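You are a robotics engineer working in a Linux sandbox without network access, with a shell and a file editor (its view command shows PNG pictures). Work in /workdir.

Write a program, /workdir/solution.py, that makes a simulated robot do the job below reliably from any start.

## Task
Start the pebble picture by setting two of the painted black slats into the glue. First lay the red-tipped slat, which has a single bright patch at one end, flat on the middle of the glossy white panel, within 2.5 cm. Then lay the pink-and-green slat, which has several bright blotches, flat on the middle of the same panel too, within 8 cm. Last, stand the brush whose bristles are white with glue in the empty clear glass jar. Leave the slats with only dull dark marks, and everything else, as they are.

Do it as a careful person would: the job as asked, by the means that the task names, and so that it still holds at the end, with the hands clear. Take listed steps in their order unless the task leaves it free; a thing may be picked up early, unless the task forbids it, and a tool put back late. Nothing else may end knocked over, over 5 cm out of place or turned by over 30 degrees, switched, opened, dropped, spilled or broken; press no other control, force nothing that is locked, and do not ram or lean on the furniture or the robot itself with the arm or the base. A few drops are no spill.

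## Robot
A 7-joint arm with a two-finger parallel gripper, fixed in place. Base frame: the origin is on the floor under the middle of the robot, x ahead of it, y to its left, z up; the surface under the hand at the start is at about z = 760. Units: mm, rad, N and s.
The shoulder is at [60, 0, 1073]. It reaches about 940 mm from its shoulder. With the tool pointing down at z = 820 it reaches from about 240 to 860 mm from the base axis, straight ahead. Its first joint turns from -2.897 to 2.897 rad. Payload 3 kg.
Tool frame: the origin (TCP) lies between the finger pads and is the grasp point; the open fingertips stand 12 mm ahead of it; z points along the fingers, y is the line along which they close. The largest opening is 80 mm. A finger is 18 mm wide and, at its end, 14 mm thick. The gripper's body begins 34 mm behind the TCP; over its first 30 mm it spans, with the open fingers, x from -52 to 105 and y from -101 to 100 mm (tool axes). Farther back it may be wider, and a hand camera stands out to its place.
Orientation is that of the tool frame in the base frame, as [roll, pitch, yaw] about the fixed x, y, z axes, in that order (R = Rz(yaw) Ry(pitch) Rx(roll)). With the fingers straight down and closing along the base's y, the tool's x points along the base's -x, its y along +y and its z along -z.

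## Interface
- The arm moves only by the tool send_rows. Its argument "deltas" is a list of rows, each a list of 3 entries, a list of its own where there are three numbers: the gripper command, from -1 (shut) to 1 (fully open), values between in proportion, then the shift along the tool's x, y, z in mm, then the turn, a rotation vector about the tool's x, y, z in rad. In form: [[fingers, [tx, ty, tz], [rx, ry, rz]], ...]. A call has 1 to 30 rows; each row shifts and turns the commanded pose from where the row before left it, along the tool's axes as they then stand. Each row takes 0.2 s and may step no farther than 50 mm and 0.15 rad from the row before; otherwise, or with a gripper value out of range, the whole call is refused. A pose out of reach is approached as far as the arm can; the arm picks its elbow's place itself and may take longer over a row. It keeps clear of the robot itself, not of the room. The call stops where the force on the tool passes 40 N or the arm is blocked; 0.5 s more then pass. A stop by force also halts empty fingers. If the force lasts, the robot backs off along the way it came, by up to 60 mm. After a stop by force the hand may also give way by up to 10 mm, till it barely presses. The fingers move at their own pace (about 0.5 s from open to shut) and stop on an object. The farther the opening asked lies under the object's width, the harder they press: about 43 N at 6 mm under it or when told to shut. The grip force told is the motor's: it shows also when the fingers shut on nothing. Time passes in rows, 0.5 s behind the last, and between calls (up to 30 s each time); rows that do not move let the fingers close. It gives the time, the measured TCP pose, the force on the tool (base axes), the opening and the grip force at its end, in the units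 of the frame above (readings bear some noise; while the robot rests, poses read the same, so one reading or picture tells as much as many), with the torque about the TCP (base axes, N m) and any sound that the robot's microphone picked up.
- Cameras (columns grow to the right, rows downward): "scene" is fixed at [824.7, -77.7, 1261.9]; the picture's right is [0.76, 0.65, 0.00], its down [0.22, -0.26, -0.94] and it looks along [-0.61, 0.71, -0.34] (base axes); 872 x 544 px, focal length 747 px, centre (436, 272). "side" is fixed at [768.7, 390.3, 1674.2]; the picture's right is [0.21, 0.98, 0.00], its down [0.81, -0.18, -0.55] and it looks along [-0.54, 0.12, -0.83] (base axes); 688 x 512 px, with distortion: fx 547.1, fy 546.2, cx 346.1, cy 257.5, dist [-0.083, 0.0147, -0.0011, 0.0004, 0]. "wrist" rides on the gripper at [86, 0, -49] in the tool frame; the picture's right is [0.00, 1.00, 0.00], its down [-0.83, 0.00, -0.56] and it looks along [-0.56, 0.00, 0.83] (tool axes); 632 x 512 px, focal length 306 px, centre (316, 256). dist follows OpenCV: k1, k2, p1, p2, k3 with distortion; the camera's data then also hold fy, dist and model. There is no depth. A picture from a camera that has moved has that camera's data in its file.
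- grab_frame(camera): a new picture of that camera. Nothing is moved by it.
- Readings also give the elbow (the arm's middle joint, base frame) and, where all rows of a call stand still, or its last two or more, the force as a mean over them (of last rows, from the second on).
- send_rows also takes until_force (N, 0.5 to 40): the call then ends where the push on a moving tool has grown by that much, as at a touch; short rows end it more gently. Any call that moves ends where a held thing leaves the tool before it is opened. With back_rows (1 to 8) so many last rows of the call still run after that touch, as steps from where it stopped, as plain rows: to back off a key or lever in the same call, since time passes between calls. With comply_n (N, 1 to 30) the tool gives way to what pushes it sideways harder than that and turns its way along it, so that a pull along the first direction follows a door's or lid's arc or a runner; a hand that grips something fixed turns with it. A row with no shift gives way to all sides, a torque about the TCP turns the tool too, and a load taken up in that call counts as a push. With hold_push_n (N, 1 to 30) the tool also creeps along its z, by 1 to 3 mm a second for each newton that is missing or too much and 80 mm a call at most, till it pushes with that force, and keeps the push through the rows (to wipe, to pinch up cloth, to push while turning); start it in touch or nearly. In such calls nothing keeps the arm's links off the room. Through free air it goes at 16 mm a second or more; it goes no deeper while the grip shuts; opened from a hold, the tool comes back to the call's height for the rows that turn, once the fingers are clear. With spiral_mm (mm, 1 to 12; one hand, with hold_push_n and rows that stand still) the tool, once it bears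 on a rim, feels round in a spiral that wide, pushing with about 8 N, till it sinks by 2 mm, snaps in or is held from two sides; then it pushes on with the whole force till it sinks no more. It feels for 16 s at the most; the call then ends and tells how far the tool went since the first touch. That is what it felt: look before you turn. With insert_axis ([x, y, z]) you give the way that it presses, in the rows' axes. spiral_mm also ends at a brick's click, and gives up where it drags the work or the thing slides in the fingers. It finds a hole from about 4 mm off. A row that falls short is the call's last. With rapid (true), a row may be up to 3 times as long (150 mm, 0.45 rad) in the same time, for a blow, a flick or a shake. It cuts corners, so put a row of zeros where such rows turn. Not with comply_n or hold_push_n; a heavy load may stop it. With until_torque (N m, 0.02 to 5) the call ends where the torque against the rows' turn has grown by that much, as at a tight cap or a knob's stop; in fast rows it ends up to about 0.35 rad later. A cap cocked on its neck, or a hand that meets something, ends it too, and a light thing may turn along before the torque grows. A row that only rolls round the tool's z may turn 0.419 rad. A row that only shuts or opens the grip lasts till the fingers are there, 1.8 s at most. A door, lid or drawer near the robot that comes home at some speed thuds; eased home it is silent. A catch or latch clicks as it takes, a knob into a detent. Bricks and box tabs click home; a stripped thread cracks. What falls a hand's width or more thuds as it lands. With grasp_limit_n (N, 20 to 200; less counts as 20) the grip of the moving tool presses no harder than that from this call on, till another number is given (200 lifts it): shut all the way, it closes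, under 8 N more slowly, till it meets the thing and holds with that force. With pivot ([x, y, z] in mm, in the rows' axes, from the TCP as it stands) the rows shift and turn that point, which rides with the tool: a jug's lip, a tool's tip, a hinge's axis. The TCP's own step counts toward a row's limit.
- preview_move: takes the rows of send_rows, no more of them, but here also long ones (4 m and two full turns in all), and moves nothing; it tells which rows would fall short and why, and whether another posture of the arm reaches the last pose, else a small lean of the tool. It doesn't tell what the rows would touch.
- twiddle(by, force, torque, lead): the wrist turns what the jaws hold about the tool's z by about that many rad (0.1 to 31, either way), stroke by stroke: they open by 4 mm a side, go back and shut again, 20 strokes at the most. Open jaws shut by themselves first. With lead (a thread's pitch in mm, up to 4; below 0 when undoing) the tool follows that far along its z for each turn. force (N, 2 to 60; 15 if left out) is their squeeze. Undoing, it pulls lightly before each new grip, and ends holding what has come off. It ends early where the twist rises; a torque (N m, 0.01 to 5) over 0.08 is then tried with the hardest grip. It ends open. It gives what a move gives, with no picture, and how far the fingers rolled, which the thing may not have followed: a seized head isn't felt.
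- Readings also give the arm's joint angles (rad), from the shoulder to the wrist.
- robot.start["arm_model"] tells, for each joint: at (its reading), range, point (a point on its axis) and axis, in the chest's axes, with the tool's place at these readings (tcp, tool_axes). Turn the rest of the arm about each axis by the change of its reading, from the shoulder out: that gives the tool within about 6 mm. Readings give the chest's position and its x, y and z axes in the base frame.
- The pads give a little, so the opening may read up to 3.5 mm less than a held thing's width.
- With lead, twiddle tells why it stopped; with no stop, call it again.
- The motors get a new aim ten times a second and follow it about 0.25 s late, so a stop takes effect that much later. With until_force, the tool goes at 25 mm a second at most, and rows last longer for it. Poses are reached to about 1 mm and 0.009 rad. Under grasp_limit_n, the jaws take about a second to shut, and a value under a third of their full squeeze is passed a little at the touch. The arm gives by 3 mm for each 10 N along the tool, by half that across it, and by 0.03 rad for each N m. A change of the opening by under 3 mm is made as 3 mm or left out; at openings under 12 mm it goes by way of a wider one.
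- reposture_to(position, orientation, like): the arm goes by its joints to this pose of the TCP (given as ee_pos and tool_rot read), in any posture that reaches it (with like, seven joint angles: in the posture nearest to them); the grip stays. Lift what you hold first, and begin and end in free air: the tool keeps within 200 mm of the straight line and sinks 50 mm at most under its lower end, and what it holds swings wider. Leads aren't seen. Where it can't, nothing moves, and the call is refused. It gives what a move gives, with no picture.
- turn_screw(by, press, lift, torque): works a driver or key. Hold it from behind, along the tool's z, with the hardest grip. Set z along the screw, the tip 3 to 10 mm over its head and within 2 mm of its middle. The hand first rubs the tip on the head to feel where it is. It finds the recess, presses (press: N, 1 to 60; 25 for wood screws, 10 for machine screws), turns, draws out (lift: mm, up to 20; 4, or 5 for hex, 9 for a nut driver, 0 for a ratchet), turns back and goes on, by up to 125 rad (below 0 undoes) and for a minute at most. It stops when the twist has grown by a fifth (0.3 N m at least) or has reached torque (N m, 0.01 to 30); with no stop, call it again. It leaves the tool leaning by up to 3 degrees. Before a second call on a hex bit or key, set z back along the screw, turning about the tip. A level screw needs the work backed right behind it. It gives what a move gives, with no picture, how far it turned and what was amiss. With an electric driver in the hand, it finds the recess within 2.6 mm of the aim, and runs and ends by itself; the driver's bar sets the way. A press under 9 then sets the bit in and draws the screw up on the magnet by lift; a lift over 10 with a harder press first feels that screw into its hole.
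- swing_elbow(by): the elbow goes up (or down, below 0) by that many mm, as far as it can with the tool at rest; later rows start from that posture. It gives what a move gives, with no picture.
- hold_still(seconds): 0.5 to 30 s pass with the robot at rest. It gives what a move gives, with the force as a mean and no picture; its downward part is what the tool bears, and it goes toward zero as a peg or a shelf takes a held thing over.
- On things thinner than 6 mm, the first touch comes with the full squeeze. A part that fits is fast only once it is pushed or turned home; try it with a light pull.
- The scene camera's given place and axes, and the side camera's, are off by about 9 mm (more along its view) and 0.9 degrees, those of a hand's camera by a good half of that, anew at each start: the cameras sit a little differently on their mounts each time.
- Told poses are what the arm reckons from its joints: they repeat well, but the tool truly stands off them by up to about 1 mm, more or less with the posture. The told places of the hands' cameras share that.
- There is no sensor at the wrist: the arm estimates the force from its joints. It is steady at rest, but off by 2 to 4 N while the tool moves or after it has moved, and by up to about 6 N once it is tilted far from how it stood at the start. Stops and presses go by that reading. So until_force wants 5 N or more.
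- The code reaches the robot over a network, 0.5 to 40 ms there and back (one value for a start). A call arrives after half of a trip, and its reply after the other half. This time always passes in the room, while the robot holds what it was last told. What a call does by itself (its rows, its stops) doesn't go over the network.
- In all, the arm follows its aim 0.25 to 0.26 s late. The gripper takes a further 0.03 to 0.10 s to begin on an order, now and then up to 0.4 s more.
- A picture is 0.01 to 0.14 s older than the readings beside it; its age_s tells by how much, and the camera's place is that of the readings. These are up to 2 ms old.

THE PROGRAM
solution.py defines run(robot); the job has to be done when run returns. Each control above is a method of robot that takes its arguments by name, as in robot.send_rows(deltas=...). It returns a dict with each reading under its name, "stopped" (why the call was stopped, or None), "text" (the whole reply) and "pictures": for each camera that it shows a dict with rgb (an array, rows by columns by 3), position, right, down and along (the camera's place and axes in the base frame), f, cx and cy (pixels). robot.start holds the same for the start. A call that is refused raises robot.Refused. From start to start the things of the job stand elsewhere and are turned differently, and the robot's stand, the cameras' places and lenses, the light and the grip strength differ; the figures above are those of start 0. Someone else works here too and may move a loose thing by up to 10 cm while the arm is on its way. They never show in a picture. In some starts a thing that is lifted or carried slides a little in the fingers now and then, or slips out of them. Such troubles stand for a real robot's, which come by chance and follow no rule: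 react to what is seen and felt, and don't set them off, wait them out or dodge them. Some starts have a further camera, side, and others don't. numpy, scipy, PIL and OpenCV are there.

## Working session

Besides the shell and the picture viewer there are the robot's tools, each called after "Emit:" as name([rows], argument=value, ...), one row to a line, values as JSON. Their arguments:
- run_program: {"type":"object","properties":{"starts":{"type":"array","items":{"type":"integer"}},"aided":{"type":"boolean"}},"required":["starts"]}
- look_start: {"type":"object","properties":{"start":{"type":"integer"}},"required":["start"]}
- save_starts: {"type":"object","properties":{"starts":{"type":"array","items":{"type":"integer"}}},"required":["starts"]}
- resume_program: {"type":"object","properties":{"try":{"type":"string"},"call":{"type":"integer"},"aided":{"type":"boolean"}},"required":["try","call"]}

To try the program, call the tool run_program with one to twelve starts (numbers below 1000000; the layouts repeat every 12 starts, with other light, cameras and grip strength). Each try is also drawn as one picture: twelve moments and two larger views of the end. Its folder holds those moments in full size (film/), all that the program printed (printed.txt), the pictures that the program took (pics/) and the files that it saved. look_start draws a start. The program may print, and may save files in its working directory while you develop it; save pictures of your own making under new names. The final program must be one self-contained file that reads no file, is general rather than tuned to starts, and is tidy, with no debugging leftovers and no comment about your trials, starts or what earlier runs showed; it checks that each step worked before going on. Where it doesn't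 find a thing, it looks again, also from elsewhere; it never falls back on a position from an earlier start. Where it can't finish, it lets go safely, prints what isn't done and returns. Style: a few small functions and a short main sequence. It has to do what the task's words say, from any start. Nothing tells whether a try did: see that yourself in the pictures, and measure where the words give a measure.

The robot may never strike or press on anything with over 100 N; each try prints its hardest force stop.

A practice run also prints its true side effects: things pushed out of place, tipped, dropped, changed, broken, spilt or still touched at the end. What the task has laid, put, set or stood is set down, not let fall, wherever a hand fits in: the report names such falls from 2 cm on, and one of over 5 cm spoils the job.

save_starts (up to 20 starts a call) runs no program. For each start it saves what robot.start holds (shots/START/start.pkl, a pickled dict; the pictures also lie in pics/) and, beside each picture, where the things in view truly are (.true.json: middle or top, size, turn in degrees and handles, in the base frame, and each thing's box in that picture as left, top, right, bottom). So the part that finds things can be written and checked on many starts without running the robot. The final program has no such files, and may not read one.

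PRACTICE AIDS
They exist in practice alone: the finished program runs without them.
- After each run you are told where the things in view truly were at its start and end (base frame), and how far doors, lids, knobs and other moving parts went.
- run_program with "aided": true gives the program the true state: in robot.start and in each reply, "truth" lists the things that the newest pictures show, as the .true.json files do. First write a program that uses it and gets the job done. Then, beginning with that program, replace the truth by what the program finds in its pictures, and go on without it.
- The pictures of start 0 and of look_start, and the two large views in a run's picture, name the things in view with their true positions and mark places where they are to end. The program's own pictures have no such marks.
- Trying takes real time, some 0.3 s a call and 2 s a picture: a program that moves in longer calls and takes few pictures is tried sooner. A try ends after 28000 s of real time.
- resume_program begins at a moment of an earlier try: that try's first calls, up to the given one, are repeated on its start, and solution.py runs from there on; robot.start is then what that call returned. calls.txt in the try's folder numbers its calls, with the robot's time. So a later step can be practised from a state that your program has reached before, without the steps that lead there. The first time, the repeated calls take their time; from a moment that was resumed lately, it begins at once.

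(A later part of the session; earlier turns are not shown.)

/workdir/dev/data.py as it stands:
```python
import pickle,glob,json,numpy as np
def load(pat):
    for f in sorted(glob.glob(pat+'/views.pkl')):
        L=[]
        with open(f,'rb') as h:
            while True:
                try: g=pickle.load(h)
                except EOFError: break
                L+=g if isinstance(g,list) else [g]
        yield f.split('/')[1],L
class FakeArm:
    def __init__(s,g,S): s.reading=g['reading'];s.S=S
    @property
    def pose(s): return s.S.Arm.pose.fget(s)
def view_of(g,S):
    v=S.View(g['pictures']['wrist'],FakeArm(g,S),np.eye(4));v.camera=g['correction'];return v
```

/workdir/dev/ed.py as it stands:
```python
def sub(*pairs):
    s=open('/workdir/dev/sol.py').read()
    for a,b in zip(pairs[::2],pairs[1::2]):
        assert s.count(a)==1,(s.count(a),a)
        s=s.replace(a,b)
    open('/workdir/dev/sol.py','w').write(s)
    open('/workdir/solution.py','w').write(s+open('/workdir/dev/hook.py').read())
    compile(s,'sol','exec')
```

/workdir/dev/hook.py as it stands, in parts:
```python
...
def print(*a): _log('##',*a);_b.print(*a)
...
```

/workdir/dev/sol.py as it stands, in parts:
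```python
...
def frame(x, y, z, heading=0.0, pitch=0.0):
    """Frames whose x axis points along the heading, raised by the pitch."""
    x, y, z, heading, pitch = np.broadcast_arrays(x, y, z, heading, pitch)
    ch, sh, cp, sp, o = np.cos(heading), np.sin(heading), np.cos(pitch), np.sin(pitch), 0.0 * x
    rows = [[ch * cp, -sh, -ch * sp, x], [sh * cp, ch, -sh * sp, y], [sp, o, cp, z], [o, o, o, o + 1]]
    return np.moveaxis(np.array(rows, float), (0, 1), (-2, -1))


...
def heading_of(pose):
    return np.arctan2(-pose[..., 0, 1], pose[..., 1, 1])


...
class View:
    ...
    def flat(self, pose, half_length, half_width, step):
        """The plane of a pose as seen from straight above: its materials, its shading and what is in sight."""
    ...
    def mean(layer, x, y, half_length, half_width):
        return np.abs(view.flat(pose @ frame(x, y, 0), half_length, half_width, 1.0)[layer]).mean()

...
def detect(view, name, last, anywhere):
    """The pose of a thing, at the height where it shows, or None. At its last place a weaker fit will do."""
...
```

View /tmp/a.png

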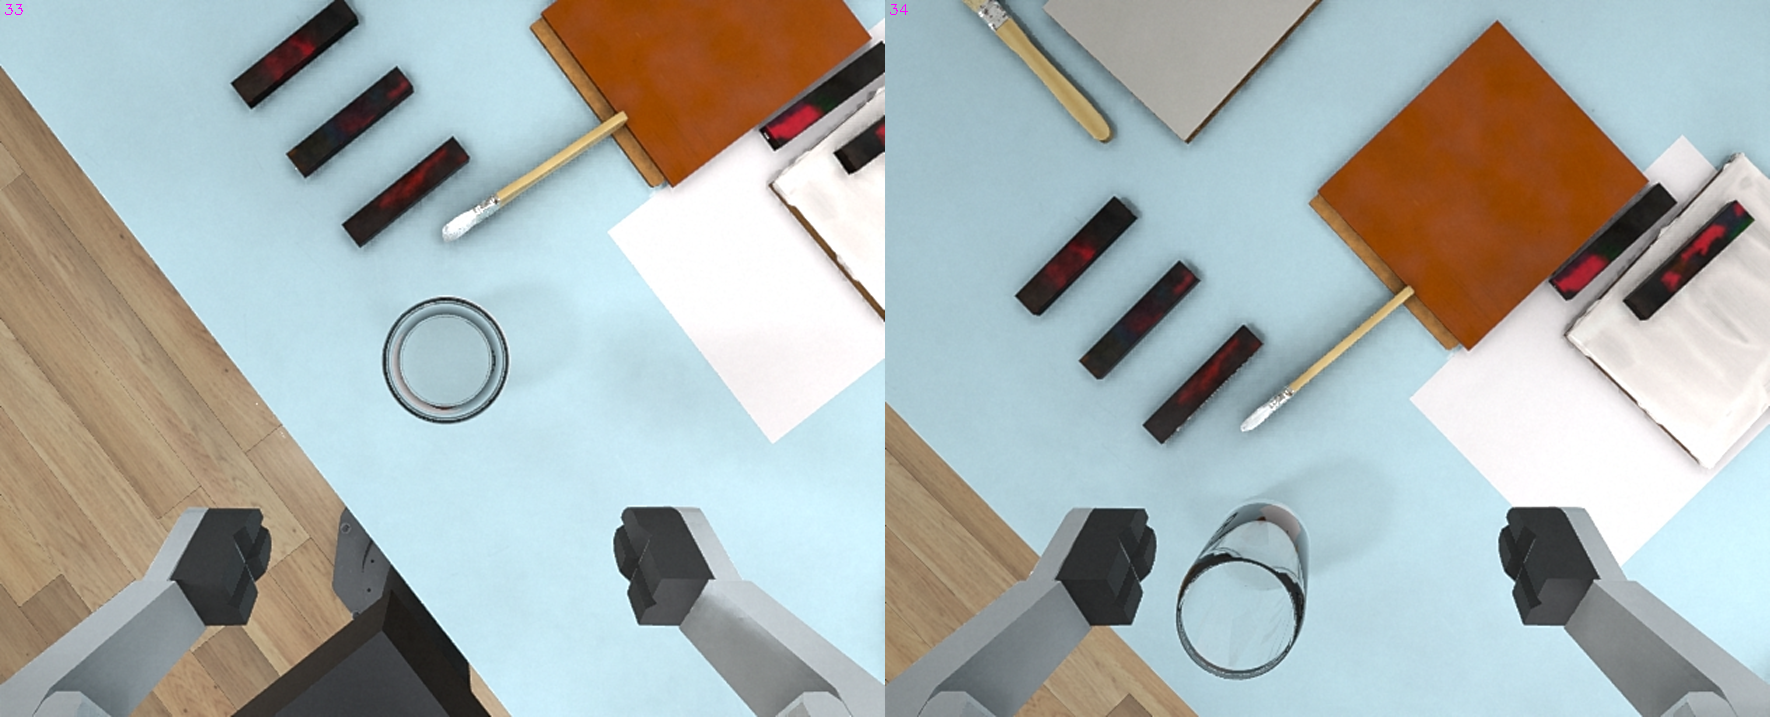

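```bash
cd /workdir; python - <<'E'
import sys;sys.path[:0]=['dev']
from ed import sub
sub('mean("white", 69, 0, 10, 3) > 0.3','mean("white", 69, 0, 10, 3) > 0.1')
E
cat > /tmp/c.py <<'E'
import sys;sys.path[:0]=['dev','/tmp']
from data import *;import sol as S
from multiprocessing import Pool
import cv2;cv2.setNumThreads(1)
def work(pat):
  out=[]
  for n,L in load(pat):
    for i,g in enumerate(L):
        t=g['known'].get(S.BRUSH)
        if t is None or g['load']==S.BRUSH: continue
        v=view_of(g,S);p=S.detect(v,S.BRUSH,None,True)
        if p is None: continue
        y=np.radians(t['yaw']);d=(p[:2,3]-t['centre'][:2])@S.frame(0,0,0,y)[:2,:2];a=np.degrees((S.heading_of(p)-y+np.pi)%(2*np.pi)-np.pi)
        ok=not(np.hypot(*d)>10 or abs(a)>6)
        m=lambda layer,x,y,l,w: np.abs(v.flat(p@S.frame(x,y,0),l,w,1.0)[layer]).mean()
        out.append((n,i,ok,m('white',69,0,10,3),m('wood',69,0,10,3),*d,a))
  return out
if __name__=='__main__':
  pats=sorted(glob.glob('runs/009*')+glob.glob('runs/013*'))
  with Pool(2) as P: R=sum(P.map(work,pats),[])
  A=np.array([r[3:] for r in R if r[2]]);print(len(A),np.percentile(A,[0,1,5,50,95,99,100],axis=0).round(3))
  for r in R:
    if not r[2]: print(r[:2],np.round(r[3:],3))
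E
time python /tmp/c.py
```

```text
186 [[ 0.3    0.    -3.757 -4.274 -1.   ]
 [ 0.373  0.    -2.808 -3.106 -1.   ]
 [ 0.959  0.    -1.679 -1.905 -1.   ]
 [ 1.     0.     0.757 -0.078  0.   ]
 [ 1.     0.     2.578  1.666  1.   ]
 [ 1.     0.     3.802  3.186  1.   ]
 [ 1.     0.     4.414  3.768  1.   ]]
real	2m50.402s
user	5m16.457s
sys	0m6.305s
```

Emit:
run_program(starts=[200,201,202,203,204,205,206,207,208,209,210,211], aided=true)

```text
start 200: the program ran to its end; ended at 124 s after 83 calls; force stops 0; side effects: none; picture: runs/017_start200/film.png
truly, at the start (base frame, mm): red-tipped slat middle [682.0, 379.0, 772.0], turned -92.0 degrees; glued panel top [721.0, 237.0, 768.0], turned 92.0 degrees; pink-and-green slat middle [698.0, 450.0, 772.0], turned 132.0 degrees; glue brush middle [662.0, 109.0, 764.0], turned -5.0 degrees; rinsing jar middle [343.0, 358.0, 807.0], turned 86.0 degrees; round pebble middle [495.0, -124.0, 770.0], turned 125.0 degrees; speckled round pebble middle [497.0, -146.0, 768.0], turned -159.0 degrees; speckled round pebble middle [500.0, -105.0, 767.0], turned 147.0 degrees; speckled round pebble middle [515.0, -94.0, 770.0], turned -163.0 degrees; small chipped pebble middle [490.0, -95.0, 766.0], turned -116.0 degrees; large angular pebble middle [507.0, -167.0, 770.0], turned 99.0 degrees; round pebble middle [515.0, -115.0, 768.0], turned -149.0 degrees; small veined angular pebble middle [489.0, -161.0, 767.0], turned 70.0 degrees; long pebble middle [513.0, -133.0, 767.0], turned -131.0 degrees; small veined round pebble middle [499.0, -87.0, 767.0], turned -80.0 degrees; round pebble middle [518.0, -147.0, 768.0], turned -108.0 degrees
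truly, at the end (base frame, mm): red-tipped slat middle [721.0, 236.0, 772.0], turned -178.0 degrees; glued panel top [723.0, 238.0, 768.0], turned 92.0 degrees; pink-and-green slat middle [675.0, 244.0, 772.0], turned -178.0 degrees; glue brush middle [326.0, 342.0, 843.0], turned 41.0 degrees; rinsing jar middle [343.0, 358.0, 807.0], turned 86.0 degrees; red-streaked slat middle [400.0, 480.0, 764.0], turned -90.0 degrees; blue-dabbed slat middle [400.0, 550.0, 764.0], turned -90.0 degrees; red-blotched slat middle [400.0, 620.0, 764.0], turned -90.0 degrees
truly, parts that move: blower dial turns from 0 (shut) to 100 (open) degrees: -0 at the start, -0 to -0 on the way, -0 at the end
Both slats lie in the glue and the brush stands in the jar.

start 201: the program ran to its end; ended at 126 s after 77 calls; force stops 0; side effects: none; picture: runs/017_start201/film.png
truly, at the start (base frame, mm): red-tipped slat middle [751.0, -151.0, 772.0], turned -92.0 degrees; glued panel top [792.0, -341.0, 768.0], turned -67.0 degrees; pink-and-green slat middle [723.0, -51.0, 772.0], turned -80.0 degrees; glue brush middle [547.0, -297.0, 764.0], turned 104.0 degrees; rinsing jar middle [437.0, -187.0, 807.0], turned -66.0 degrees; red-blotched slat middle [450.0, 70.0, 764.0], turned -90.0 degrees; blue-dabbed slat middle [450.0, 0.0, 764.0], turned -90.0 degrees; red-streaked slat middle [450.0, -70.0, 764.0], turned -90.0 degrees; bare panel middle [665.0, 150.0, 764.0], turned -88.0 degrees; paint brush middle [535.0, 199.0, 764.0], turned 88.0 degrees; painted board middle [705.0, -114.0, 764.0], turned -91.0 degrees; lid middle [830.0, 110.0, 806.0], turned -90.0 degrees; unpainted slat middle [630.0, 300.0, 764.0], turned -89.0 degrees; red paint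 pot middle [830.0, 110.0, 784.0], turned -90.0 degrees
truly, at the end (base frame, mm): red-tipped slat middle [793.0, -341.0, 772.0], turned 23.0 degrees; glued panel top [793.0, -342.0, 768.0], turned -67.0 degrees; pink-and-green slat middle [747.0, -347.0, 772.0], turned -158.0 degrees; glue brush middle [432.0, -165.0, 843.0], turned -70.0 degrees; rinsing jar middle [437.0, -187.0, 807.0], turned -66.0 degrees; red-streaked slat middle [450.0, -70.0, 764.0], turned -90.0 degrees; blue-dabbed slat middle [450.0, 0.0, 764.0], turned -90.0 degrees; red-blotched slat middle [450.0, 70.0, 764.0], turned -90.0 degrees; painted board middle [705.0, -114.0, 764.0], turned -91.0 degrees; paper sheet middle [700.0, -300.0, 760.0], its own corners [[552.0, -195.0, 760.0], [552.0, -405.0, 761.0], [849.0, -405.0, 760.0], [849.0, -195.0, 760.0]], 100% lying open
truly, parts that move: blower dial turns from 0 (shut) to 100 (open) degrees: -0 at the start, -0 to -0 on the way, -0 at the end
Both slats lie in the glue and the brush stands in the jar.

start 202: the program ran to its end; ended at 124 s after 79 calls; force stops 0; side effects: none; picture: runs/017_start202/film.png
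truly, at the start (base frame, mm): red-tipped slat middle [707.0, 364.0, 772.0], turned -92.0 degrees; glued panel top [734.0, 213.0, 768.0], turned -97.0 degrees; pink-and-green slat middle [654.0, 477.0, 772.0], turned 177.0 degrees; glue brush middle [749.0, 22.0, 764.0], turned -40.0 degrees; rinsing jar middle [437.0, 175.0, 807.0], turned 119.0 degrees; red-streaked slat middle [400.0, 480.0, 764.0], turned -90.0 degrees; blue-dabbed slat middle [400.0, 550.0, 764.0], turned -90.0 degrees; red-blotched slat middle [400.0, 620.0, 764.0], turned -90.0 degrees; paper sheet middle [650.0, 250.0, 760.0], its own corners [[502.0, 355.0, 760.0], [502.0, 145.0, 761.0], [798.0, 145.0, 760.0], [798.0, 355.0, 760.0]], 100% lying open; painted board middle [655.0, 436.0, 764.0], turned -91.0 degrees
truly, at the end (base frame, mm): red-tipped slat middle [732.0, 211.0, 772.0], turned 172.0 degrees; glued panel top [736.0, 213.0, 768.0], turned -97.0 degrees; pink-and-green slat middle [687.0, 226.0, 772.0], turned 172.0 degrees; glue brush middle [422.0, 182.0, 836.0], turned -21.0 degrees; rinsing jar middle [437.0, 175.0, 807.0], turned 119.0 degrees; paper sheet middle [650.0, 250.0, 760.0], its own corners [[502.0, 355.0, 760.0], [502.0, 145.0, 761.0], [799.0, 145.0, 760.0], [799.0, 355.0, 760.0]], 100% lying open; red-streaked slat middle [400.0, 480.0, 764.0], turned -90.0 degrees; small long pebble middle [500.0, -28.0, 766.0], turned -166.0 degrees; small veined angular pebble middle [515.0, -30.0, 767.0], turned 22.0 degrees; veined round pebble middle [491.0, -40.0, 767.0], turned 66.0 degrees; chipped pebble middle [506.0, -40.0, 768.0], turned 111.0 degrees; large angular pebble middle [529.0, -41.0, 771.0], turned -136.0 degrees; long pebble middle [552.0, -30.0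, 767.0], turned 14.0 degrees; round pebble middle [500.0, -56.0, 769.0], turned -29.0 degrees; long pebble middle [568.0, -29.0, 766.0], turned -156.0 degrees; small veined round pebble middle [490.0, -64.0, 766.0], turned -67.0 degrees
truly, parts that move: blower dial turns from 0 (shut) to 100 (open) degrees: -0 at the start, -0 to -0 on the way, -0 at the end; blower fan turns from 0 (shut) to 360 (open) degrees: -0 at the start, -0 to -0 on the way, -0 at the end
Both slats lie in the glue and the brush stands in the jar.

start 203: the program ran to its end; ended at 145 s after 95 calls; force stops 0; side effects: none; picture: runs/017_start203/film.png
truly, at the start (base frame, mm): red-tipped slat middle [195.0, 803.0, 772.0], turned -2.0 degrees; glued panel top [402.0, 834.0, 768.0], turned 10.0 degrees; pink-and-green slat middle [138.0, 782.0, 772.0], turned 0.0 degrees; glue brush middle [441.0, 609.0, 764.0], turned 13.0 degrees; rinsing jar middle [485.0, 454.0, 807.0], turned -90.0 degrees; red-streaked slat middle [120.0, 500.0, 764.0], turned 0.0 degrees; blue-dabbed slat middle [50.0, 500.0, 764.0], turned 0.0 degrees; red-blotched slat middle [-20.0, 500.0, 764.0], turned 0.0 degrees; painted board middle [164.0, 755.0, 764.0], turned -1.0 degrees; paint brush middle [-149.0, 585.0, 764.0], turned 178.0 degrees
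truly, at the end (base frame, mm): red-tipped slat middle [401.0, 838.0, 772.0], turned -29.0 degrees; glued panel top [402.0, 835.0, 768.0], turned 10.0 degrees; pink-and-green slat middle [433.0, 800.0, 772.0], turned -29.0 degrees; glue brush middle [466.0, 454.0, 838.0], turned 0.0 degrees; rinsing jar middle [485.0, 454.0, 807.0], turned -90.0 degrees; veined round pebble middle [640.0, 591.0, 767.0], turned 156.0 degrees; small veined angular pebble middle [630.0, 615.0, 767.0], turned 112.0 degrees; chipped pebble middle [640.0, 606.0, 768.0], turned -159.0 degrees; round pebble middle [656.0, 600.0, 769.0], turned 61.0 degrees; large angular pebble middle [641.0, 629.0, 771.0], turned -46.0 degrees; small veined round pebble middle [664.0, 590.0, 766.0], turned 23.0 degrees; long pebble middle [630.0, 652.0, 767.0], turned 104.0 degrees; veined angular pebble middle [664.0, 619.0, 767.0], turned 130.0 degrees; speckled round pebble middle [673.0, 600.0, 767.0], turned -52.0 degrees; long pebble middle [629.0, 668.0, 766.0], turned -66.0 degrees; angular pebble middle [650.0, 647.0, 768.0], turned -158.0 degrees
Setback with the glue brush: it slipped out of the fingers.
Both slats lie in the glue and the brush stands in the jar.

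start 204: the program ran to its end; ended at 171 s after 100 calls; force stops 0; side effects: none; picture: runs/017_start204/film.png
truly, at the start (base frame, mm): red-tipped slat middle [232.0, 727.0, 772.0], turned -2.0 degrees; glued panel top [346.0, 707.0, 768.0], turned 2.0 degrees; pink-and-green slat middle [149.0, 756.0, 772.0], turned 68.0 degrees; glue brush middle [530.0, 668.0, 764.0], turned -141.0 degrees; rinsing jar middle [268.0, 488.0, 807.0], turned -120.0 degrees; red-streaked slat middle [120.0, 450.0, 764.0], turned 0.0 degrees; blue-dabbed slat middle [50.0, 450.0, 764.0], turned 0.0 degrees; red-blotched slat middle [-20.0, 450.0, 764.0], turned 0.0 degrees
truly, at the end (base frame, mm): red-tipped slat middle [344.0, 709.0, 772.0], turned -89.0 degrees; glued panel top [347.0, 710.0, 768.0], turned 2.0 degrees; pink-and-green slat middle [345.0, 664.0, 772.0], turned 91.0 degrees; glue brush middle [260.0, 472.0, 838.0], turned 63.0 degrees; rinsing jar middle [268.0, 488.0, 807.0], turned -120.0 degrees; red-streaked slat middle [120.0, 450.0, 764.0], turned 0.0 degrees; blue-dabbed slat middle [50.0, 450.0, 764.0], turned 0.0 degrees; painted board middle [164.0, 705.0, 764.0], turned -1.0 degrees; paper sheet middle [350.0, 701.0, 760.0], its own corners [[246.0, 552.0, 760.0], [456.0, 553.0, 761.0], [455.0, 850.0, 761.0], [245.0, 849.0, 760.0]], 100% lying open; glued panel middle [344.0, 710.0, 764.0], turned 2.0 degrees; red-blotched slat middle [-20.0, 450.0, 764.0], turned 0.0 degrees
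Both slats lie in the glue and the brush stands in the jar.

start 205: the program ran to its end; ended at 185 s after 111 calls; force stops 0; side effects: none; picture: runs/017_start205/film.png
truly, at the start (base frame, mm): red-tipped slat middle [157.0, 753.0, 772.0], turned -2.0 degrees; glued panel top [296.0, 707.0, 768.0], turned 2.0 degrees; pink-and-green slat middle [88.0, 732.0, 772.0], turned 0.0 degrees; glue brush middle [436.0, 791.0, 764.0], turned -106.0 degrees; rinsing jar middle [628.0, 340.0, 807.0], turned 68.0 degrees; blue-dabbed slat middle [0.0, 450.0, 764.0], turned 0.0 degrees; red-blotched slat middle [-70.0, 450.0, 764.0], turned 0.0 degrees; red-streaked slat middle [70.0, 450.0, 764.0], turned 0.0 degrees; paint brush middle [-199.0, 535.0, 764.0], turned 178.0 degrees; bare panel middle [-150.0, 665.0, 764.0], turned 2.0 degrees
truly, at the end (base frame, mm): red-tipped slat middle [288.0, 709.0, 772.0], turned -87.0 degrees; glued panel top [295.0, 708.0, 768.0], turned 2.0 degrees; pink-and-green slat middle [285.0, 663.0, 772.0], turned -88.0 degrees; glue brush middle [612.0, 344.0, 837.0], turned -12.0 degrees; rinsing jar middle [628.0, 340.0, 807.0], turned 68.0 degrees; veined round pebble middle [590.0, 541.0, 767.0], turned 156.0 degrees; round pebble middle [606.0, 550.0, 769.0], turned 61.0 degrees; speckled round pebble middle [623.0, 550.0, 767.0], turned -52.0 degrees; small long pebble middle [578.0, 550.0, 766.0], turned -76.0 degrees; small veined round pebble middle [637.0, 549.0, 767.0], turned 10.0 degrees; chipped pebble middle [590.0, 556.0, 768.0], turned -159.0 degrees; speckled round pebble middle [655.0, 550.0, 767.0], turned -123.0 degrees; round pebble middle [674.0, 545.0, 770.0], turned -145.0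 degrees; speckled long pebble middle [629.0, 562.0, 766.0], turned 124.0 degrees; small veined angular pebble middle [580.0, 565.0, 767.0], turned 112.0 degrees; speckled round pebble middle [644.0, 565.0, 770.0], turned -73.0 degrees
truly, parts that move: blower dial turns from 0 (shut) to 100 (open) degrees: -0 at the start, -0 to -0 on the way, -0 at the end
Both slats lie in the glue and the brush stands in the jar.

start 206: the program ran to its end; ended at 131 s after 79 calls; force stops 0; side effects: none; picture: runs/017_start206/film.png
truly, at the start (base frame, mm): red-tipped slat middle [161.0, 754.0, 772.0], turned -2.0 degrees; glued panel top [303.0, 686.0, 768.0], turned -174.0 degrees; pink-and-green slat middle [117.0, 728.0, 772.0], turned 178.0 degrees; glue brush middle [492.0, 630.0, 764.0], turned 56.0 degrees; rinsing jar middle [270.0, 446.0, 807.0], turned 0.0 degrees
truly, at the end (base frame, mm): red-tipped slat middle [308.0, 688.0, 772.0], turned -85.0 degrees; glued panel top [303.0, 687.0, 768.0], turned -174.0 degrees; pink-and-green slat middle [293.0, 730.0, 772.0], turned 94.0 degrees; glue brush middle [261.0, 425.0, 842.0], turned 59.0 degrees; rinsing jar middle [270.0, 446.0, 807.0], turned 0.0 degrees; red-streaked slat middle [70.0, 450.0, 764.0], turned 0.0 degrees; blue-dabbed slat middle [0.0, 450.0, 764.0], turned 0.0 degrees; glued panel middle [306.0, 687.0, 764.0], turned -174.0 degrees; paper sheet middle [300.0, 700.0, 760.0], its own corners [[195.0, 552.0, 760.0], [405.0, 552.0, 761.0], [405.0, 849.0, 761.0], [195.0, 849.0, 760.0]], 100% lying open; painted board middle [114.0, 706.0, 764.0], turned -1.0 degrees; red-blotched slat middle [-70.0, 450.0, 764.0], turned 0.0 degrees
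Both slats lie in the glue and the brush stands in the jar.

start 207: the program ran to its end; ended at 126 s after 80 calls; force stops 0; side effects: none; picture: runs/017_start207/film.png
truly, at the start (base frame, mm): red-tipped slat middle [144.0, 760.0, 772.0], turned -2.0 degrees; glued panel top [334.0, 798.0, 768.0], turned -99.0 degrees; pink-and-green slat middle [64.0, 737.0, 772.0], turned 36.0 degrees; glue brush middle [240.0, 521.0, 764.0], turned -152.0 degrees; rinsing jar middle [410.0, 377.0, 807.0], turned -78.0 degrees; red-streaked slat middle [70.0, 450.0, 764.0], turned 0.0 degrees
truly, at the end (base frame, mm): red-tipped slat middle [332.0, 799.0, 772.0], turned -59.0 degrees; glued panel top [335.0, 800.0, 768.0], turned -99.0 degrees; pink-and-green slat middle [363.0, 764.0, 772.0], turned -60.0 degrees; glue brush middle [424.0, 365.0, 838.0], turned 140.0 degrees; rinsing jar middle [410.0, 377.0, 807.0], turned -78.0 degrees; veined round pebble middle [590.0, 541.0, 767.0], turned 156.0 degrees; small long pebble middle [578.0, 550.0, 766.0], turned -76.0 degrees; chipped pebble middle [590.0, 556.0, 768.0], turned -159.0 degrees; small veined round pebble middle [614.0, 540.0, 766.0], turned 23.0 degrees; round pebble middle [606.0, 550.0, 769.0], turned 61.0 degrees; small veined angular pebble middle [580.0, 565.0, 767.0], turned 112.0 degrees; speckled round pebble middle [623.0, 550.0, 767.0], turned -52.0 degrees; large angular pebble middle [591.0, 579.0, 771.0], turned -46.0 degrees; small chipped pebble middle [645.0, 540.0, 766.0], turned -26.0 degrees; veined angular pebble middle [614.0, 569.0, 767.0], turned 130.0 degrees; small veined round pebble middle [637.0, 549.0, 767.0], turned 10.0 degrees
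truly, parts that move: blower dial turns from 0 (shut) to 100 (open) degrees: -0 at the start, -0 to -0 on the way, -0 at the end
Both slats lie in the glue and the brush stands in the jar.

start 208: the program ran to its end; ended at 233 s after 132 calls; force stops 0; side effects: none; picture: runs/017_start208/film.png
truly, at the start (base frame, mm): red-tipped slat middle [114.0, 718.0, 772.0], turned -2.0 degrees; glued panel top [246.0, 707.0, 768.0], turned 2.0 degrees; pink-and-green slat middle [27.0, 727.0, 772.0], turned 5.0 degrees; glue brush middle [436.0, 778.0, 764.0], turned -167.0 degrees; rinsing jar middle [324.0, 477.0, 807.0], turned 7.0 degrees; red-streaked slat middle [20.0, 450.0, 764.0], turned 0.0 degrees; glued panel middle [243.0, 707.0, 764.0], turned 2.0 degrees; paper sheet middle [250.0, 700.0, 760.0], its own corners [[145.0, 552.0, 760.0], [355.0, 552.0, 761.0], [355.0, 848.0, 761.0], [145.0, 849.0, 760.0]], 100% lying open; blue-dabbed slat middle [-50.0, 450.0, 764.0], turned 0.0 degrees
truly, at the end (base frame, mm): red-tipped slat middle [242.0, 711.0, 772.0], turned -89.0 degrees; glued panel top [246.0, 708.0, 768.0], turned 2.0 degrees; pink-and-green slat middle [229.0, 665.0, 772.0], turned -90.0 degrees; glue brush middle [304.0, 473.0, 840.0], turned 12.0 degrees; rinsing jar middle [324.0, 477.0, 807.0], turned 7.0 degrees; paper sheet middle [250.0, 700.0, 760.0], its own corners [[145.0, 552.0, 760.0], [355.0, 552.0, 761.0], [355.0, 849.0, 761.0], [145.0, 849.0, 760.0]], 100% lying open; glued panel middle [243.0, 708.0, 764.0], turned 2.0 degrees; red-streaked slat middle [20.0, 450.0, 764.0], turned 0.0 degrees; small veined angular pebble middle [530.0, 565.0, 767.0], turned 112.0 degrees; veined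 round pebble middle [540.0, 541.0, 767.0], turned 156.0 degrees; chipped pebble middle [540.0, 556.0, 768.0], turned -159.0 degrees; large angular pebble middle [541.0, 579.0, 771.0], turned -46.0 degrees; long pebble middle [530.0, 602.0, 767.0], turned 104.0 degrees; long pebble middle [529.0, 618.0, 766.0], turned -66.0 degrees; round pebble middle [556.0, 550.0, 769.0], turned 61.0 degrees; small round pebble middle [530.0, 639.0, 767.0], turned -47.0 degrees
truly, parts that move: blower dial turns from 0 (shut) to 100 (open) degrees: -0 at the start, -0 to -0 on the way, -0 at the end
Setback with the pink-and-green slat: it slipped out of the fingers.
Setback with the glue brush: it slipped out of the fingers.
Both slats lie in the glue and the brush stands in the jar.

start 209: the program ran to its end; ended at 121 s after 79 calls; force stops 1, the hardest at 40 N; side effects: none; picture: runs/017_start209/film.png
truly, at the start (base frame, mm): red-tipped slat middle [225.0, 700.0, 772.0], turned -2.0 degrees; glued panel top [400.0, 789.0, 768.0], turned -63.0 degrees; pink-and-green slat middle [137.0, 716.0, 772.0], turned -71.0 degrees; glue brush middle [486.0, 563.0, 764.0], turned 64.0 degrees; rinsing jar middle [472.0, 367.0, 807.0], turned 179.0 degrees; red-streaked slat middle [120.0, 450.0, 764.0], turned 0.0 degrees
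truly, at the end (base frame, mm): red-tipped slat middle [399.0, 788.0, 772.0], turned -54.0 degrees; glued panel top [400.0, 790.0, 768.0], turned -63.0 degrees; pink-and-green slat middle [421.0, 748.0, 772.0], turned -53.0 degrees; glue brush middle [459.0, 357.0, 837.0], turned 38.0 degrees; rinsing jar middle [472.0, 367.0, 807.0], turned 179.0 degrees; veined round pebble middle [640.0, 541.0, 767.0], turned 156.0 degrees; small veined angular pebble middle [630.0, 565.0, 767.0], turned 112.0 degrees; chipped pebble middle [640.0, 556.0, 768.0], turned -159.0 degrees; round pebble middle [656.0, 550.0, 769.0], turned 61.0 degrees; large angular pebble middle [641.0, 579.0, 771.0], turned -46.0 degrees; small veined round pebble middle [664.0, 540.0, 766.0], turned 23.0 degrees; long pebble middle [630.0, 602.0, 767.0], turned 104.0 degrees; speckled round pebble middle [673.0, 550.0, 767.0], turned -52.0 degrees; veined angular pebble middle [664.0, 569.0, 767.0], turned 130.0 degrees; angular pebble middle [650.0, 597.0, 768.0], turned -158.0 degrees; long pebble middle [629.0, 618.0, 766.0], turned -66.0 degrees
truly, parts that move: blower dial turns from 0 (shut) to 100 (open) degrees: -0 at the start, -0 to -0 on the way, -0 at the end
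Both slats lie in the glue and the brush stands in the jar.

start 210: the program ran to its end; ended at 153 s after 97 calls; force stops 0; side effects: none; picture: runs/017_start210/film.png
truly, at the start (base frame, mm): red-tipped slat middle [109.0, 702.0, 772.0], turned -2.0 degrees; glued panel top [246.0, 707.0, 768.0], turned 2.0 degrees; pink-and-green slat middle [30.0, 704.0, 772.0], turned 59.0 degrees; glue brush middle [368.0, 519.0, 764.0], turned -30.0 degrees; rinsing jar middle [468.0, 352.0, 807.0], turned 106.0 degrees; red-streaked slat middle [20.0, 450.0, 764.0], turned 0.0 degrees; blue-dabbed slat middle [-50.0, 450.0, 764.0], turned 0.0 degrees
truly, at the end (base frame, mm): red-tipped slat middle [244.0, 710.0, 772.0], turned -89.0 degrees; glued panel top [245.0, 709.0, 768.0], turned 2.0 degrees; pink-and-green slat middle [240.0, 664.0, 772.0], turned 91.0 degrees; glue brush middle [455.0, 372.0, 844.0], turned -60.0 degrees; rinsing jar middle [468.0, 352.0, 807.0], turned 106.0 degrees; veined round pebble middle [540.0, 541.0, 767.0], turned 156.0 degrees; small long pebble middle [528.0, 550.0, 766.0], turned -76.0 degrees; chipped pebble middle [540.0, 556.0, 768.0], turned -159.0 degrees; round pebble middle [556.0, 550.0, 769.0], turned 61.0 degrees; small veined angular pebble middle [530.0, 565.0, 767.0], turned 112.0 degrees; speckled round pebble middle [573.0, 550.0, 767.0], turned -52.0 degrees; large angular pebble middle [541.0, 579.0, 771.0], turned -46.0 degrees; veined angular pebble middle [564.0, 569.0, 767.0], turned 130.0 degrees; small veined round pebble middle [587.0, 549.0, 767.0], turned 10.0 degrees; speckled long pebble middle [579.0, 562.0, 766.0], turned 124.0 degrees; long pebble middle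 [530.0, 602.0, 767.0], turned 104.0 degrees
Setback with the glue brush: it slipped out of the fingers.
Both slats lie in the glue and the brush stands in the jar.

start 211: the program ran to its end; ended at 154 s after 97 calls; force stops 0; side effects: none; picture: runs/017_start211/film.png
truly, at the start (base frame, mm): red-tipped slat middle [138.0, 738.0, 772.0], turned -2.0 degrees; glued panel top [296.0, 707.0, 768.0], turned 2.0 degrees; pink-and-green slat middle [88.0, 732.0, 772.0], turned 0.0 degrees; glue brush middle [464.0, 621.0, 764.0], turned 146.0 degrees; rinsing jar middle [457.0, 417.0, 807.0], turned 32.0 degrees; blue-dabbed slat middle [0.0, 450.0, 764.0], turned 0.0 degrees; red-streaked slat middle [70.0, 450.0, 764.0], turned 0.0 degrees; red-blotched slat middle [-70.0, 450.0, 764.0], turned 0.0 degrees
truly, at the end (base frame, mm): red-tipped slat middle [291.0, 710.0, 772.0], turned -88.0 degrees; glued panel top [296.0, 708.0, 768.0], turned 2.0 degrees; pink-and-green slat middle [281.0, 664.0, 772.0], turned -88.0 degrees; glue brush middle [473.0, 407.0, 838.0], turned 143.0 degrees; rinsing jar middle [457.0, 417.0, 807.0], turned 32.0 degrees; veined round pebble middle [590.0, 541.0, 767.0], turned 156.0 degrees; small long pebble middle [578.0, 550.0, 766.0], turned -76.0 degrees; chipped pebble middle [590.0, 556.0, 768.0], turned -159.0 degrees; small veined round pebble middle [614.0, 540.0, 766.0], turned 23.0 degrees; round pebble middle [606.0, 550.0, 769.0], turned 61.0 degrees; small veined angular pebble middle [580.0, 565.0, 767.0], turned 112.0 degrees; speckled round pebble middle [623.0, 550.0, 767.0], turned -52.0 degrees; large angular pebble middle [591.0, 579.0, 771.0], turned -46.0 degrees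; small chipped pebble middle [645.0, 540.0, 766.0], turned -26.0 degrees; small veined round pebble middle [637.0, 549.0, 767.0], turned 10.0 degrees; veined angular pebble middle [614.0, 569.0, 767.0], turned 130.0 degrees
Setback with the pink-and-green slat: the fingers missed it.
Both slats lie in the glue and the brush stands in the jar.
```

```bash
cd /workdir; grep -n -B4 -A4 -i "force\b\|40" runs/017_start209/trace.txt | grep -n -i "stop\|force\|PLAN" | head -30; echo; cat runs/017_start209/trace.txt | cut -c1-210 | sed -n 1,75p
```

```text
5:13:12 send 14 20.8 [225.2, 679.9, 783.1] w 38.1 F [2, 0, 3] q [0.9, 0.9, 0.3, 1.8, -1.0, 0.0, -2.6] stopped in row 11: the force on the tool changed by as much   
15:23:18 send 12 31.1 [383.1, 774.8, 785.0] w 20.7 F [1, 2, 0] q [1.1, 1.2, 0.1, 1.0, -0.7, 0.6, -2.1] stopped in row 9: the force on the tool changed by as much a  
26:34-PLAN pink-an cost 15.7 hand [85.0, 717.0, 784.0, 295.0, 20.0] off -10.0 skew 0 open 38 feel True end [65.0, 820.0, 784.0, 332.0, 20.0]
32:40:34 send 14 51.8 [126.7, 713.9, 782.4] w 38.1 F [2, 0, 1] q [1.7, 0.9, -0.2, 1.6, -0.3, 0.6, -1.7] stopped in row 11: the force on the tool changed by as much   
42:50:40 send 12 62.4 [412.7, 741.3, 784.4] w 20.4 F [1, 1, 2] q [1.2, 1.1, -0.1, 1.1, -0.2, 0.6, -2.5] stopped in row 9: the force on the tool changed by as much a  
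55:63-PLAN glue br cost 3.8 hand [52.0, 661.0, 776.0, 372.0, 22.0] off -46.0 skew 0 open 33 feel True end [42.0, 533.0, 891.0, 358.0, -46.0]
61:69:58 send 14 89.6 [468.2, 523.6, 774.7] w 32.6 F [2, 0, 0] q [0.6, 0.8, 0.2, 2.0, -0.4, 0.1, -3.1] stopped in row 11: the force on the tool passed its limit at  
76:84:67 send 12 106.8 [456.9, 356.2, 885.7] w 14.4 F [-2, 2, 4] q [0.4, 0.7, 0.4, 1.5, -0.2, 1.7, -3.0] stopped in row 10: the force on the tool changed by as much   

1 repo 0 3.2 [363.3, 543.9, 1118.8] w 79.9 F [-1, 0, -2] q [1.2, 0.3, -0.1, 1.6, -0.4, 1.4, -1.2]   
2 look 0  brownb[163,706] glassj(-2,-2) gluebr(-1,1) pink-an(-3,1) red-tip(0,2) pads 2 [2.1, 2.4, 1.2]
3 repo 0 5.8 [223.8, 600.8, 1118.4] w 79.9 F [2, 0, 0] q [1.5, 0.3, -0.1, 1.6, -0.4, 1.4, -1.3]   
4 look 1  brownb[163,704] gluebr(-1,1) gluedp(-4,-2) pink-an(-3,0) red-tip(-2,1) pads 2 [2.3, 2.8, 1.1]
5 repo 0 8.0 [292.4, 683.6, 1048.2] w 79.9 F [0, 0, -1] q [1.7, 0.7, -0.5, 1.2, -0.2, 1.3, -1.4]   
6 look 2  brownb[165,706] gluebr(-0,-1) gluedp(-2,-1) red-tip(-1,1) pads 2 [2.4, 2.6, 1.1]
PLAN red-tip cost 11.1 hand [76.0, 699.0, 785.0, 372.0, 30.0] off -20.0 skew 0 open 38 feel True end [67.0, 839.0, 785.0, 330.0, 30.0]
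7 repo 0 12.1 [223.8, 679.0, 999.6] w 79.9 F [0, 0, 1] q [0.5, 0.5, 0.9, 1.9, -0.6, 0.4, -2.9]   
8 look 3  pink-an(-0,1) red-tip(0,-1) pads 2 [2.6, 2.6, 1.1]
9 send 4 13.9 [223.2, 680.0, 890.7] w 79.9 F [2, 1, 2] q [0.7, 0.7, 0.6, 1.9, -0.9, 0.2, -2.8]   
10 look 4  pink-an(-0,1) red-tip(0,-0) pads 2 [2.6, 2.6, 1.0]
11 send 9 18.1 [224.2, 680.6, 804.2] w 38.1 F [1, 3, 0] q [0.8, 0.8, 0.4, 1.8, -1.0, 0.1, -2.7]   
12 send 14 20.8 [225.2, 679.9, 783.1] w 38.1 F [2, 0, 3] q [0.9, 0.9, 0.3, 1.8, -1.0, 0.0, -2.6] stopped in row 11: the force on the tool changed by as much   
13 send 1 21.6 [225.2, 680.1, 785.0] w 38.1 F [1, 0, 0] q [0.9, 0.9, 0.3, 1.8, -1.0, 0.0, -2.6]   
14 send 12 24.7 [225.2, 680.1, 785.0] w 20.7 F [1, 0, 0] q [0.9, 0.9, 0.3, 1.8, -1.0, 0.0, -2.6]   
   TRUTH red-t [225.0, 700.0, 803.0] -3.0 1
15 send 1 25.6 [224.5, 679.7, 815.2] w 20.7 F [0, 2, -1] q [0.8, 0.8, 0.4, 1.8, -1.0, 0.1, -2.6]   
   TRUTH red-t [398.0, 788.0, 802.0] -53.0 1
16 send 9 28.0 [382.2, 775.9, 814.5] w 20.7 F [0, 1, -1] q [1.1, 1.1, 0.1, 1.1, -0.7, 0.6, -2.1]   
   TRUTH red-t [399.0, 787.0, 786.0] -53.0 1
17 send 1 28.8 [383.3, 774.9, 798.9] w 20.7 F [0, 1, -1] q [1.1, 1.2, 0.1, 1.1, -0.7, 0.6, -2.1]   
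   TRUTH red-t [399.0, 787.0, 772.0] -53.0 1
18 send 12 31.1 [383.1, 774.8, 785.0] w 20.7 F [1, 2, 0] q [1.1, 1.2, 0.1, 1.0, -0.7, 0.6, -2.1] stopped in row 9: the force on the tool changed by as much a  
19 send 3 32.4 [383.2, 774.8, 785.0] w 30.7 F [1, 2, 0] q [1.1, 1.2, 0.1, 1.0, -0.7, 0.6, -2.1]   
20 send 4 33.7 [382.1, 774.2, 889.6] w 30.7 F [1, 1, 0] q [1.1, 1.0, 0.2, 1.2, -0.7, 0.7, -2.1]   
21 send 4 35.2 [382.6, 775.2, 1000.3] w 30.7 F [2, 0, -2] q [1.1, 0.8, 0.3, 1.1, -0.6, 0.8, -2.2]   
22 send 3 36.7 [382.9, 775.1, 1000.3] w 79.5 F [1, 1, -3] q [1.0, 0.8, 0.3, 1.1, -0.6, 0.8, -2.2]   
23 repo 0 38.6 [292.7, 683.6, 1048.9] w 79.5 F [0, 0, -2] q [1.7, 0.7, -0.5, 1.2, -0.2, 1.3, -1.4]   
24 look 5  brownb[165,706] gluebr(0,-0) gluedp(-1,0) red-tip(2,1) pads 2 [2.5, 2.6, 1.1]
25 repo 0 40.0 [291.9, 684.1, 1048.9] w 79.5 F [2, -1, -1] q [1.6, 0.7, -0.4, 1.2, -0.2, 1.3, -1.4]   
26 look 6  brownb[165,706] gluebr(2,-1) gluedp(-1,0) red-tip(2,1) pads 2 [2.5, 2.6, 1.1]
27 repo 0 41.5 [79.3, 721.8, 1048.3] w 79.5 F [0, 1, -1] q [1.8, 0.7, -0.3, 1.2, -0.3, 1.4, -1.3]   
28 look 7  brownb[165,707] pink-an(-0,1) pads 2 [2.6, 2.5, 1.0]
PLAN pink-an cost 15.7 hand [85.0, 717.0, 784.0, 295.0, 20.0] off -10.0 skew 0 open 38 feel True end [65.0, 820.0, 784.0, 332.0, 20.0]
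29 repo 0 43.2 [127.4, 713.8, 1000.1] w 79.5 F [-1, -1, 1] q [1.8, 0.5, -0.3, 1.6, -0.2, 0.9, -1.8]   
30 look 8  pink-an(-0,1) pads 2 [2.6, 2.6, 1.0]
31 send 4 44.8 [126.9, 714.3, 890.2] w 79.5 F [1, 1, 1] q [1.8, 0.7, -0.3, 1.6, -0.2, 0.7, -1.8]   
32 look 9  pink-an(-0,1) pads 2 [2.6, 2.6, 1.1]
33 send 9 49.1 [127.1, 713.5, 804.0] w 38.1 F [2, 1, 0] q [1.7, 0.8, -0.2, 1.6, -0.3, 0.6, -1.7]   
34 send 14 51.8 [126.7, 713.9, 782.4] w 38.1 F [2, 0, 1] q [1.7, 0.9, -0.2, 1.6, -0.3, 0.6, -1.7] stopped in row 11: the force on the tool changed by as much   
35 send 1 52.5 [126.8, 713.8, 784.6] w 38.1 F [1, 1, 0] q [1.7, 0.9, -0.2, 1.6, -0.3, 0.6, -1.7]   
36 send 12 55.7 [126.9, 713.8, 784.4] w 20.4 F [1, 1, 0] q [1.7, 0.9, -0.2, 1.6, -0.3, 0.6, -1.7]   
   TRUTH pink- [137.0, 716.0, 801.0] -71.0 0
37 send 1 56.4 [127.2, 712.8, 813.0] w 20.4 F [0, 1, -1] q [1.7, 0.8, -0.2, 1.6, -0.3, 0.6, -1.7]   
   TRUTH pink- [420.0, 748.0, 804.0] -53.0 1
38 send 11 59.1 [411.9, 741.3, 816.4] w 20.4 F [0, 0, 0] q [1.2, 1.1, -0.0, 1.1, -0.2, 0.6, -2.5]   
   TRUTH pink- [421.0, 747.0, 786.0] -53.0 0
39 send 1 60.0 [412.4, 740.2, 798.2] w 20.4 F [2, 0, -1] q [1.2, 1.1, -0.0, 1.1, -0.3, 0.6, -2.4]   
   TRUTH pink- [421.0, 748.0, 772.0] -53.0 0
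40 send 12 62.4 [412.7, 741.3, 784.4] w 20.4 F [1, 1, 2] q [1.2, 1.1, -0.1, 1.1, -0.2, 0.6, -2.5] stopped in row 9: the force on the tool changed by as much a  
41 send 3 63.5 [412.4, 740.3, 784.1] w 30.3 F [1, 1, 1] q [1.2, 1.1, -0.1, 1.1, -0.2, 0.6, -2.5]   
42 send 4 65.0 [412.3, 740.2, 889.8] w 30.3 F [-1, 2, 0] q [1.2, 0.9, -0.0, 1.2, -0.2, 0.7, -2.5]   
43 send 4 66.3 [411.7, 740.2, 999.8] w 30.3 F [2, 0, 0] q [1.2, 0.8, -0.0, 1.1, -0.2, 0.9, -2.5]   
44 send 3 67.8 [411.8, 740.2, 1000.1] w 79.9 F [1, 1, 0] q [1.2, 0.8, -0.0, 1.1, -0.2, 0.9, -2.5]   
45 repo 0 70.1 [292.4, 683.8, 1048.3] w 79.9 F [1, 0, 1] q [1.7, 0.7, -0.4, 1.2, -0.2, 1.3, -1.4]   
46 look 10  brownb[165,706] gluebr(0,-0) gluedp(-2,-0) pink-an(2,0) red-tip(1,1) pads 2 [2.6, 2.6, 1.1]
47 repo 0 72.7 [432.6, 410.8, 1048.7] w 79.9 F [-1, 2, 0] q [1.1, 0.1, -0.1, 2.0, -0.5, 1.2, -1.1]   
48 look 11  glassj(-1,0) pads 2 [2.6, 2.7, 1.0]
49 repo 0 73.8 [434.9, 409.7, 1048.9] w 79.9 F [-1, 2, -1] q [1.1, 0.1, -0.1, 2.0, -0.5, 1.2, -1.1]   
50 look 12  glassj(-1,0) pads 2 [2.6, 2.7, 1.0]
51 repo 0 76.3 [441.5, 597.9, 1047.9] w 79.9 F [0, -1, -1] q [1.3, 0.6, -0.2, 1.3, -0.3, 1.3, -1.3]   
52 look 13  glassj(-3,0) gluebr(0,-0) pads 2 [2.5, 2.7, 0.8]
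PLAN glue br cost 3.8 hand [52.0, 661.0, 776.0, 372.0, 22.0] off -46.0 skew 0 open 33 feel True end [42.0, 533.0, 891.0, 358.0, -46.0]
53 repo 0 80.4 [466.3, 522.2, 1000.2] w 79.9 F [0, 1, 1] q [0.4, 0.3, 0.5, 2.0, -0.1, 0.5, -3.3]   
54 look 14  gluebr(2,-2) pads 2 [2.5, 2.7, 0.8]
55 send 4 82.3 [465.7, 522.6, 890.3] w 79.9 F [1, 0, 0] q [0.5, 0.5, 0.4, 2.1, -0.3, 0.2, -3.2]   
56 look 15  gluebr(2,-1) pads 2 [2.5, 2.7, 0.8]
57 send 10 87.0 [467.0, 522.2, 796.4] w 32.6 F [1, 0, 1] q [0.6, 0.7, 0.3, 2.0, -0.4, 0.1, -3.1]   
58 send 14 89.6 [468.2, 523.6, 774.7] w 32.6 F [2, 0, 0] q [0.6, 0.8, 0.2, 2.0, -0.4, 0.1, -3.1] stopped in row 11: the force on the tool passed its limit at  
59 send 1 90.3 [468.5, 523.6, 775.8] w 32.6 F [2, 1, -1] q [0.6, 0.8, 0.2, 2.0, -0.4, 0.1, -3.1]   
60 send 11 93.5 [468.5, 523.5, 775.8] w 14.4 F [2, 1, 0] q [0.6, 0.8, 0.2, 2.0, -0.4, 0.1, -3.1]   
   TRUTH glue  [486.0, 562.0, 879.0] 64.0 0
61 send 4 94.8 [467.4, 523.4, 890.2] w 14.4 F [0, 2, -1] q [0.4, 0.5, 0.4, 2.0, -0.4, 0.3, -3.1]   
   TRUTH glue  [486.0, 562.0, 909.0] 64.0 1
62 send 1 95.7 [467.8, 523.4, 920.3] w 14.4 F [0, -1, 1] q [0.4, 0.5, 0.5, 2.0, -0.3, 0.3, -3.2]   
```

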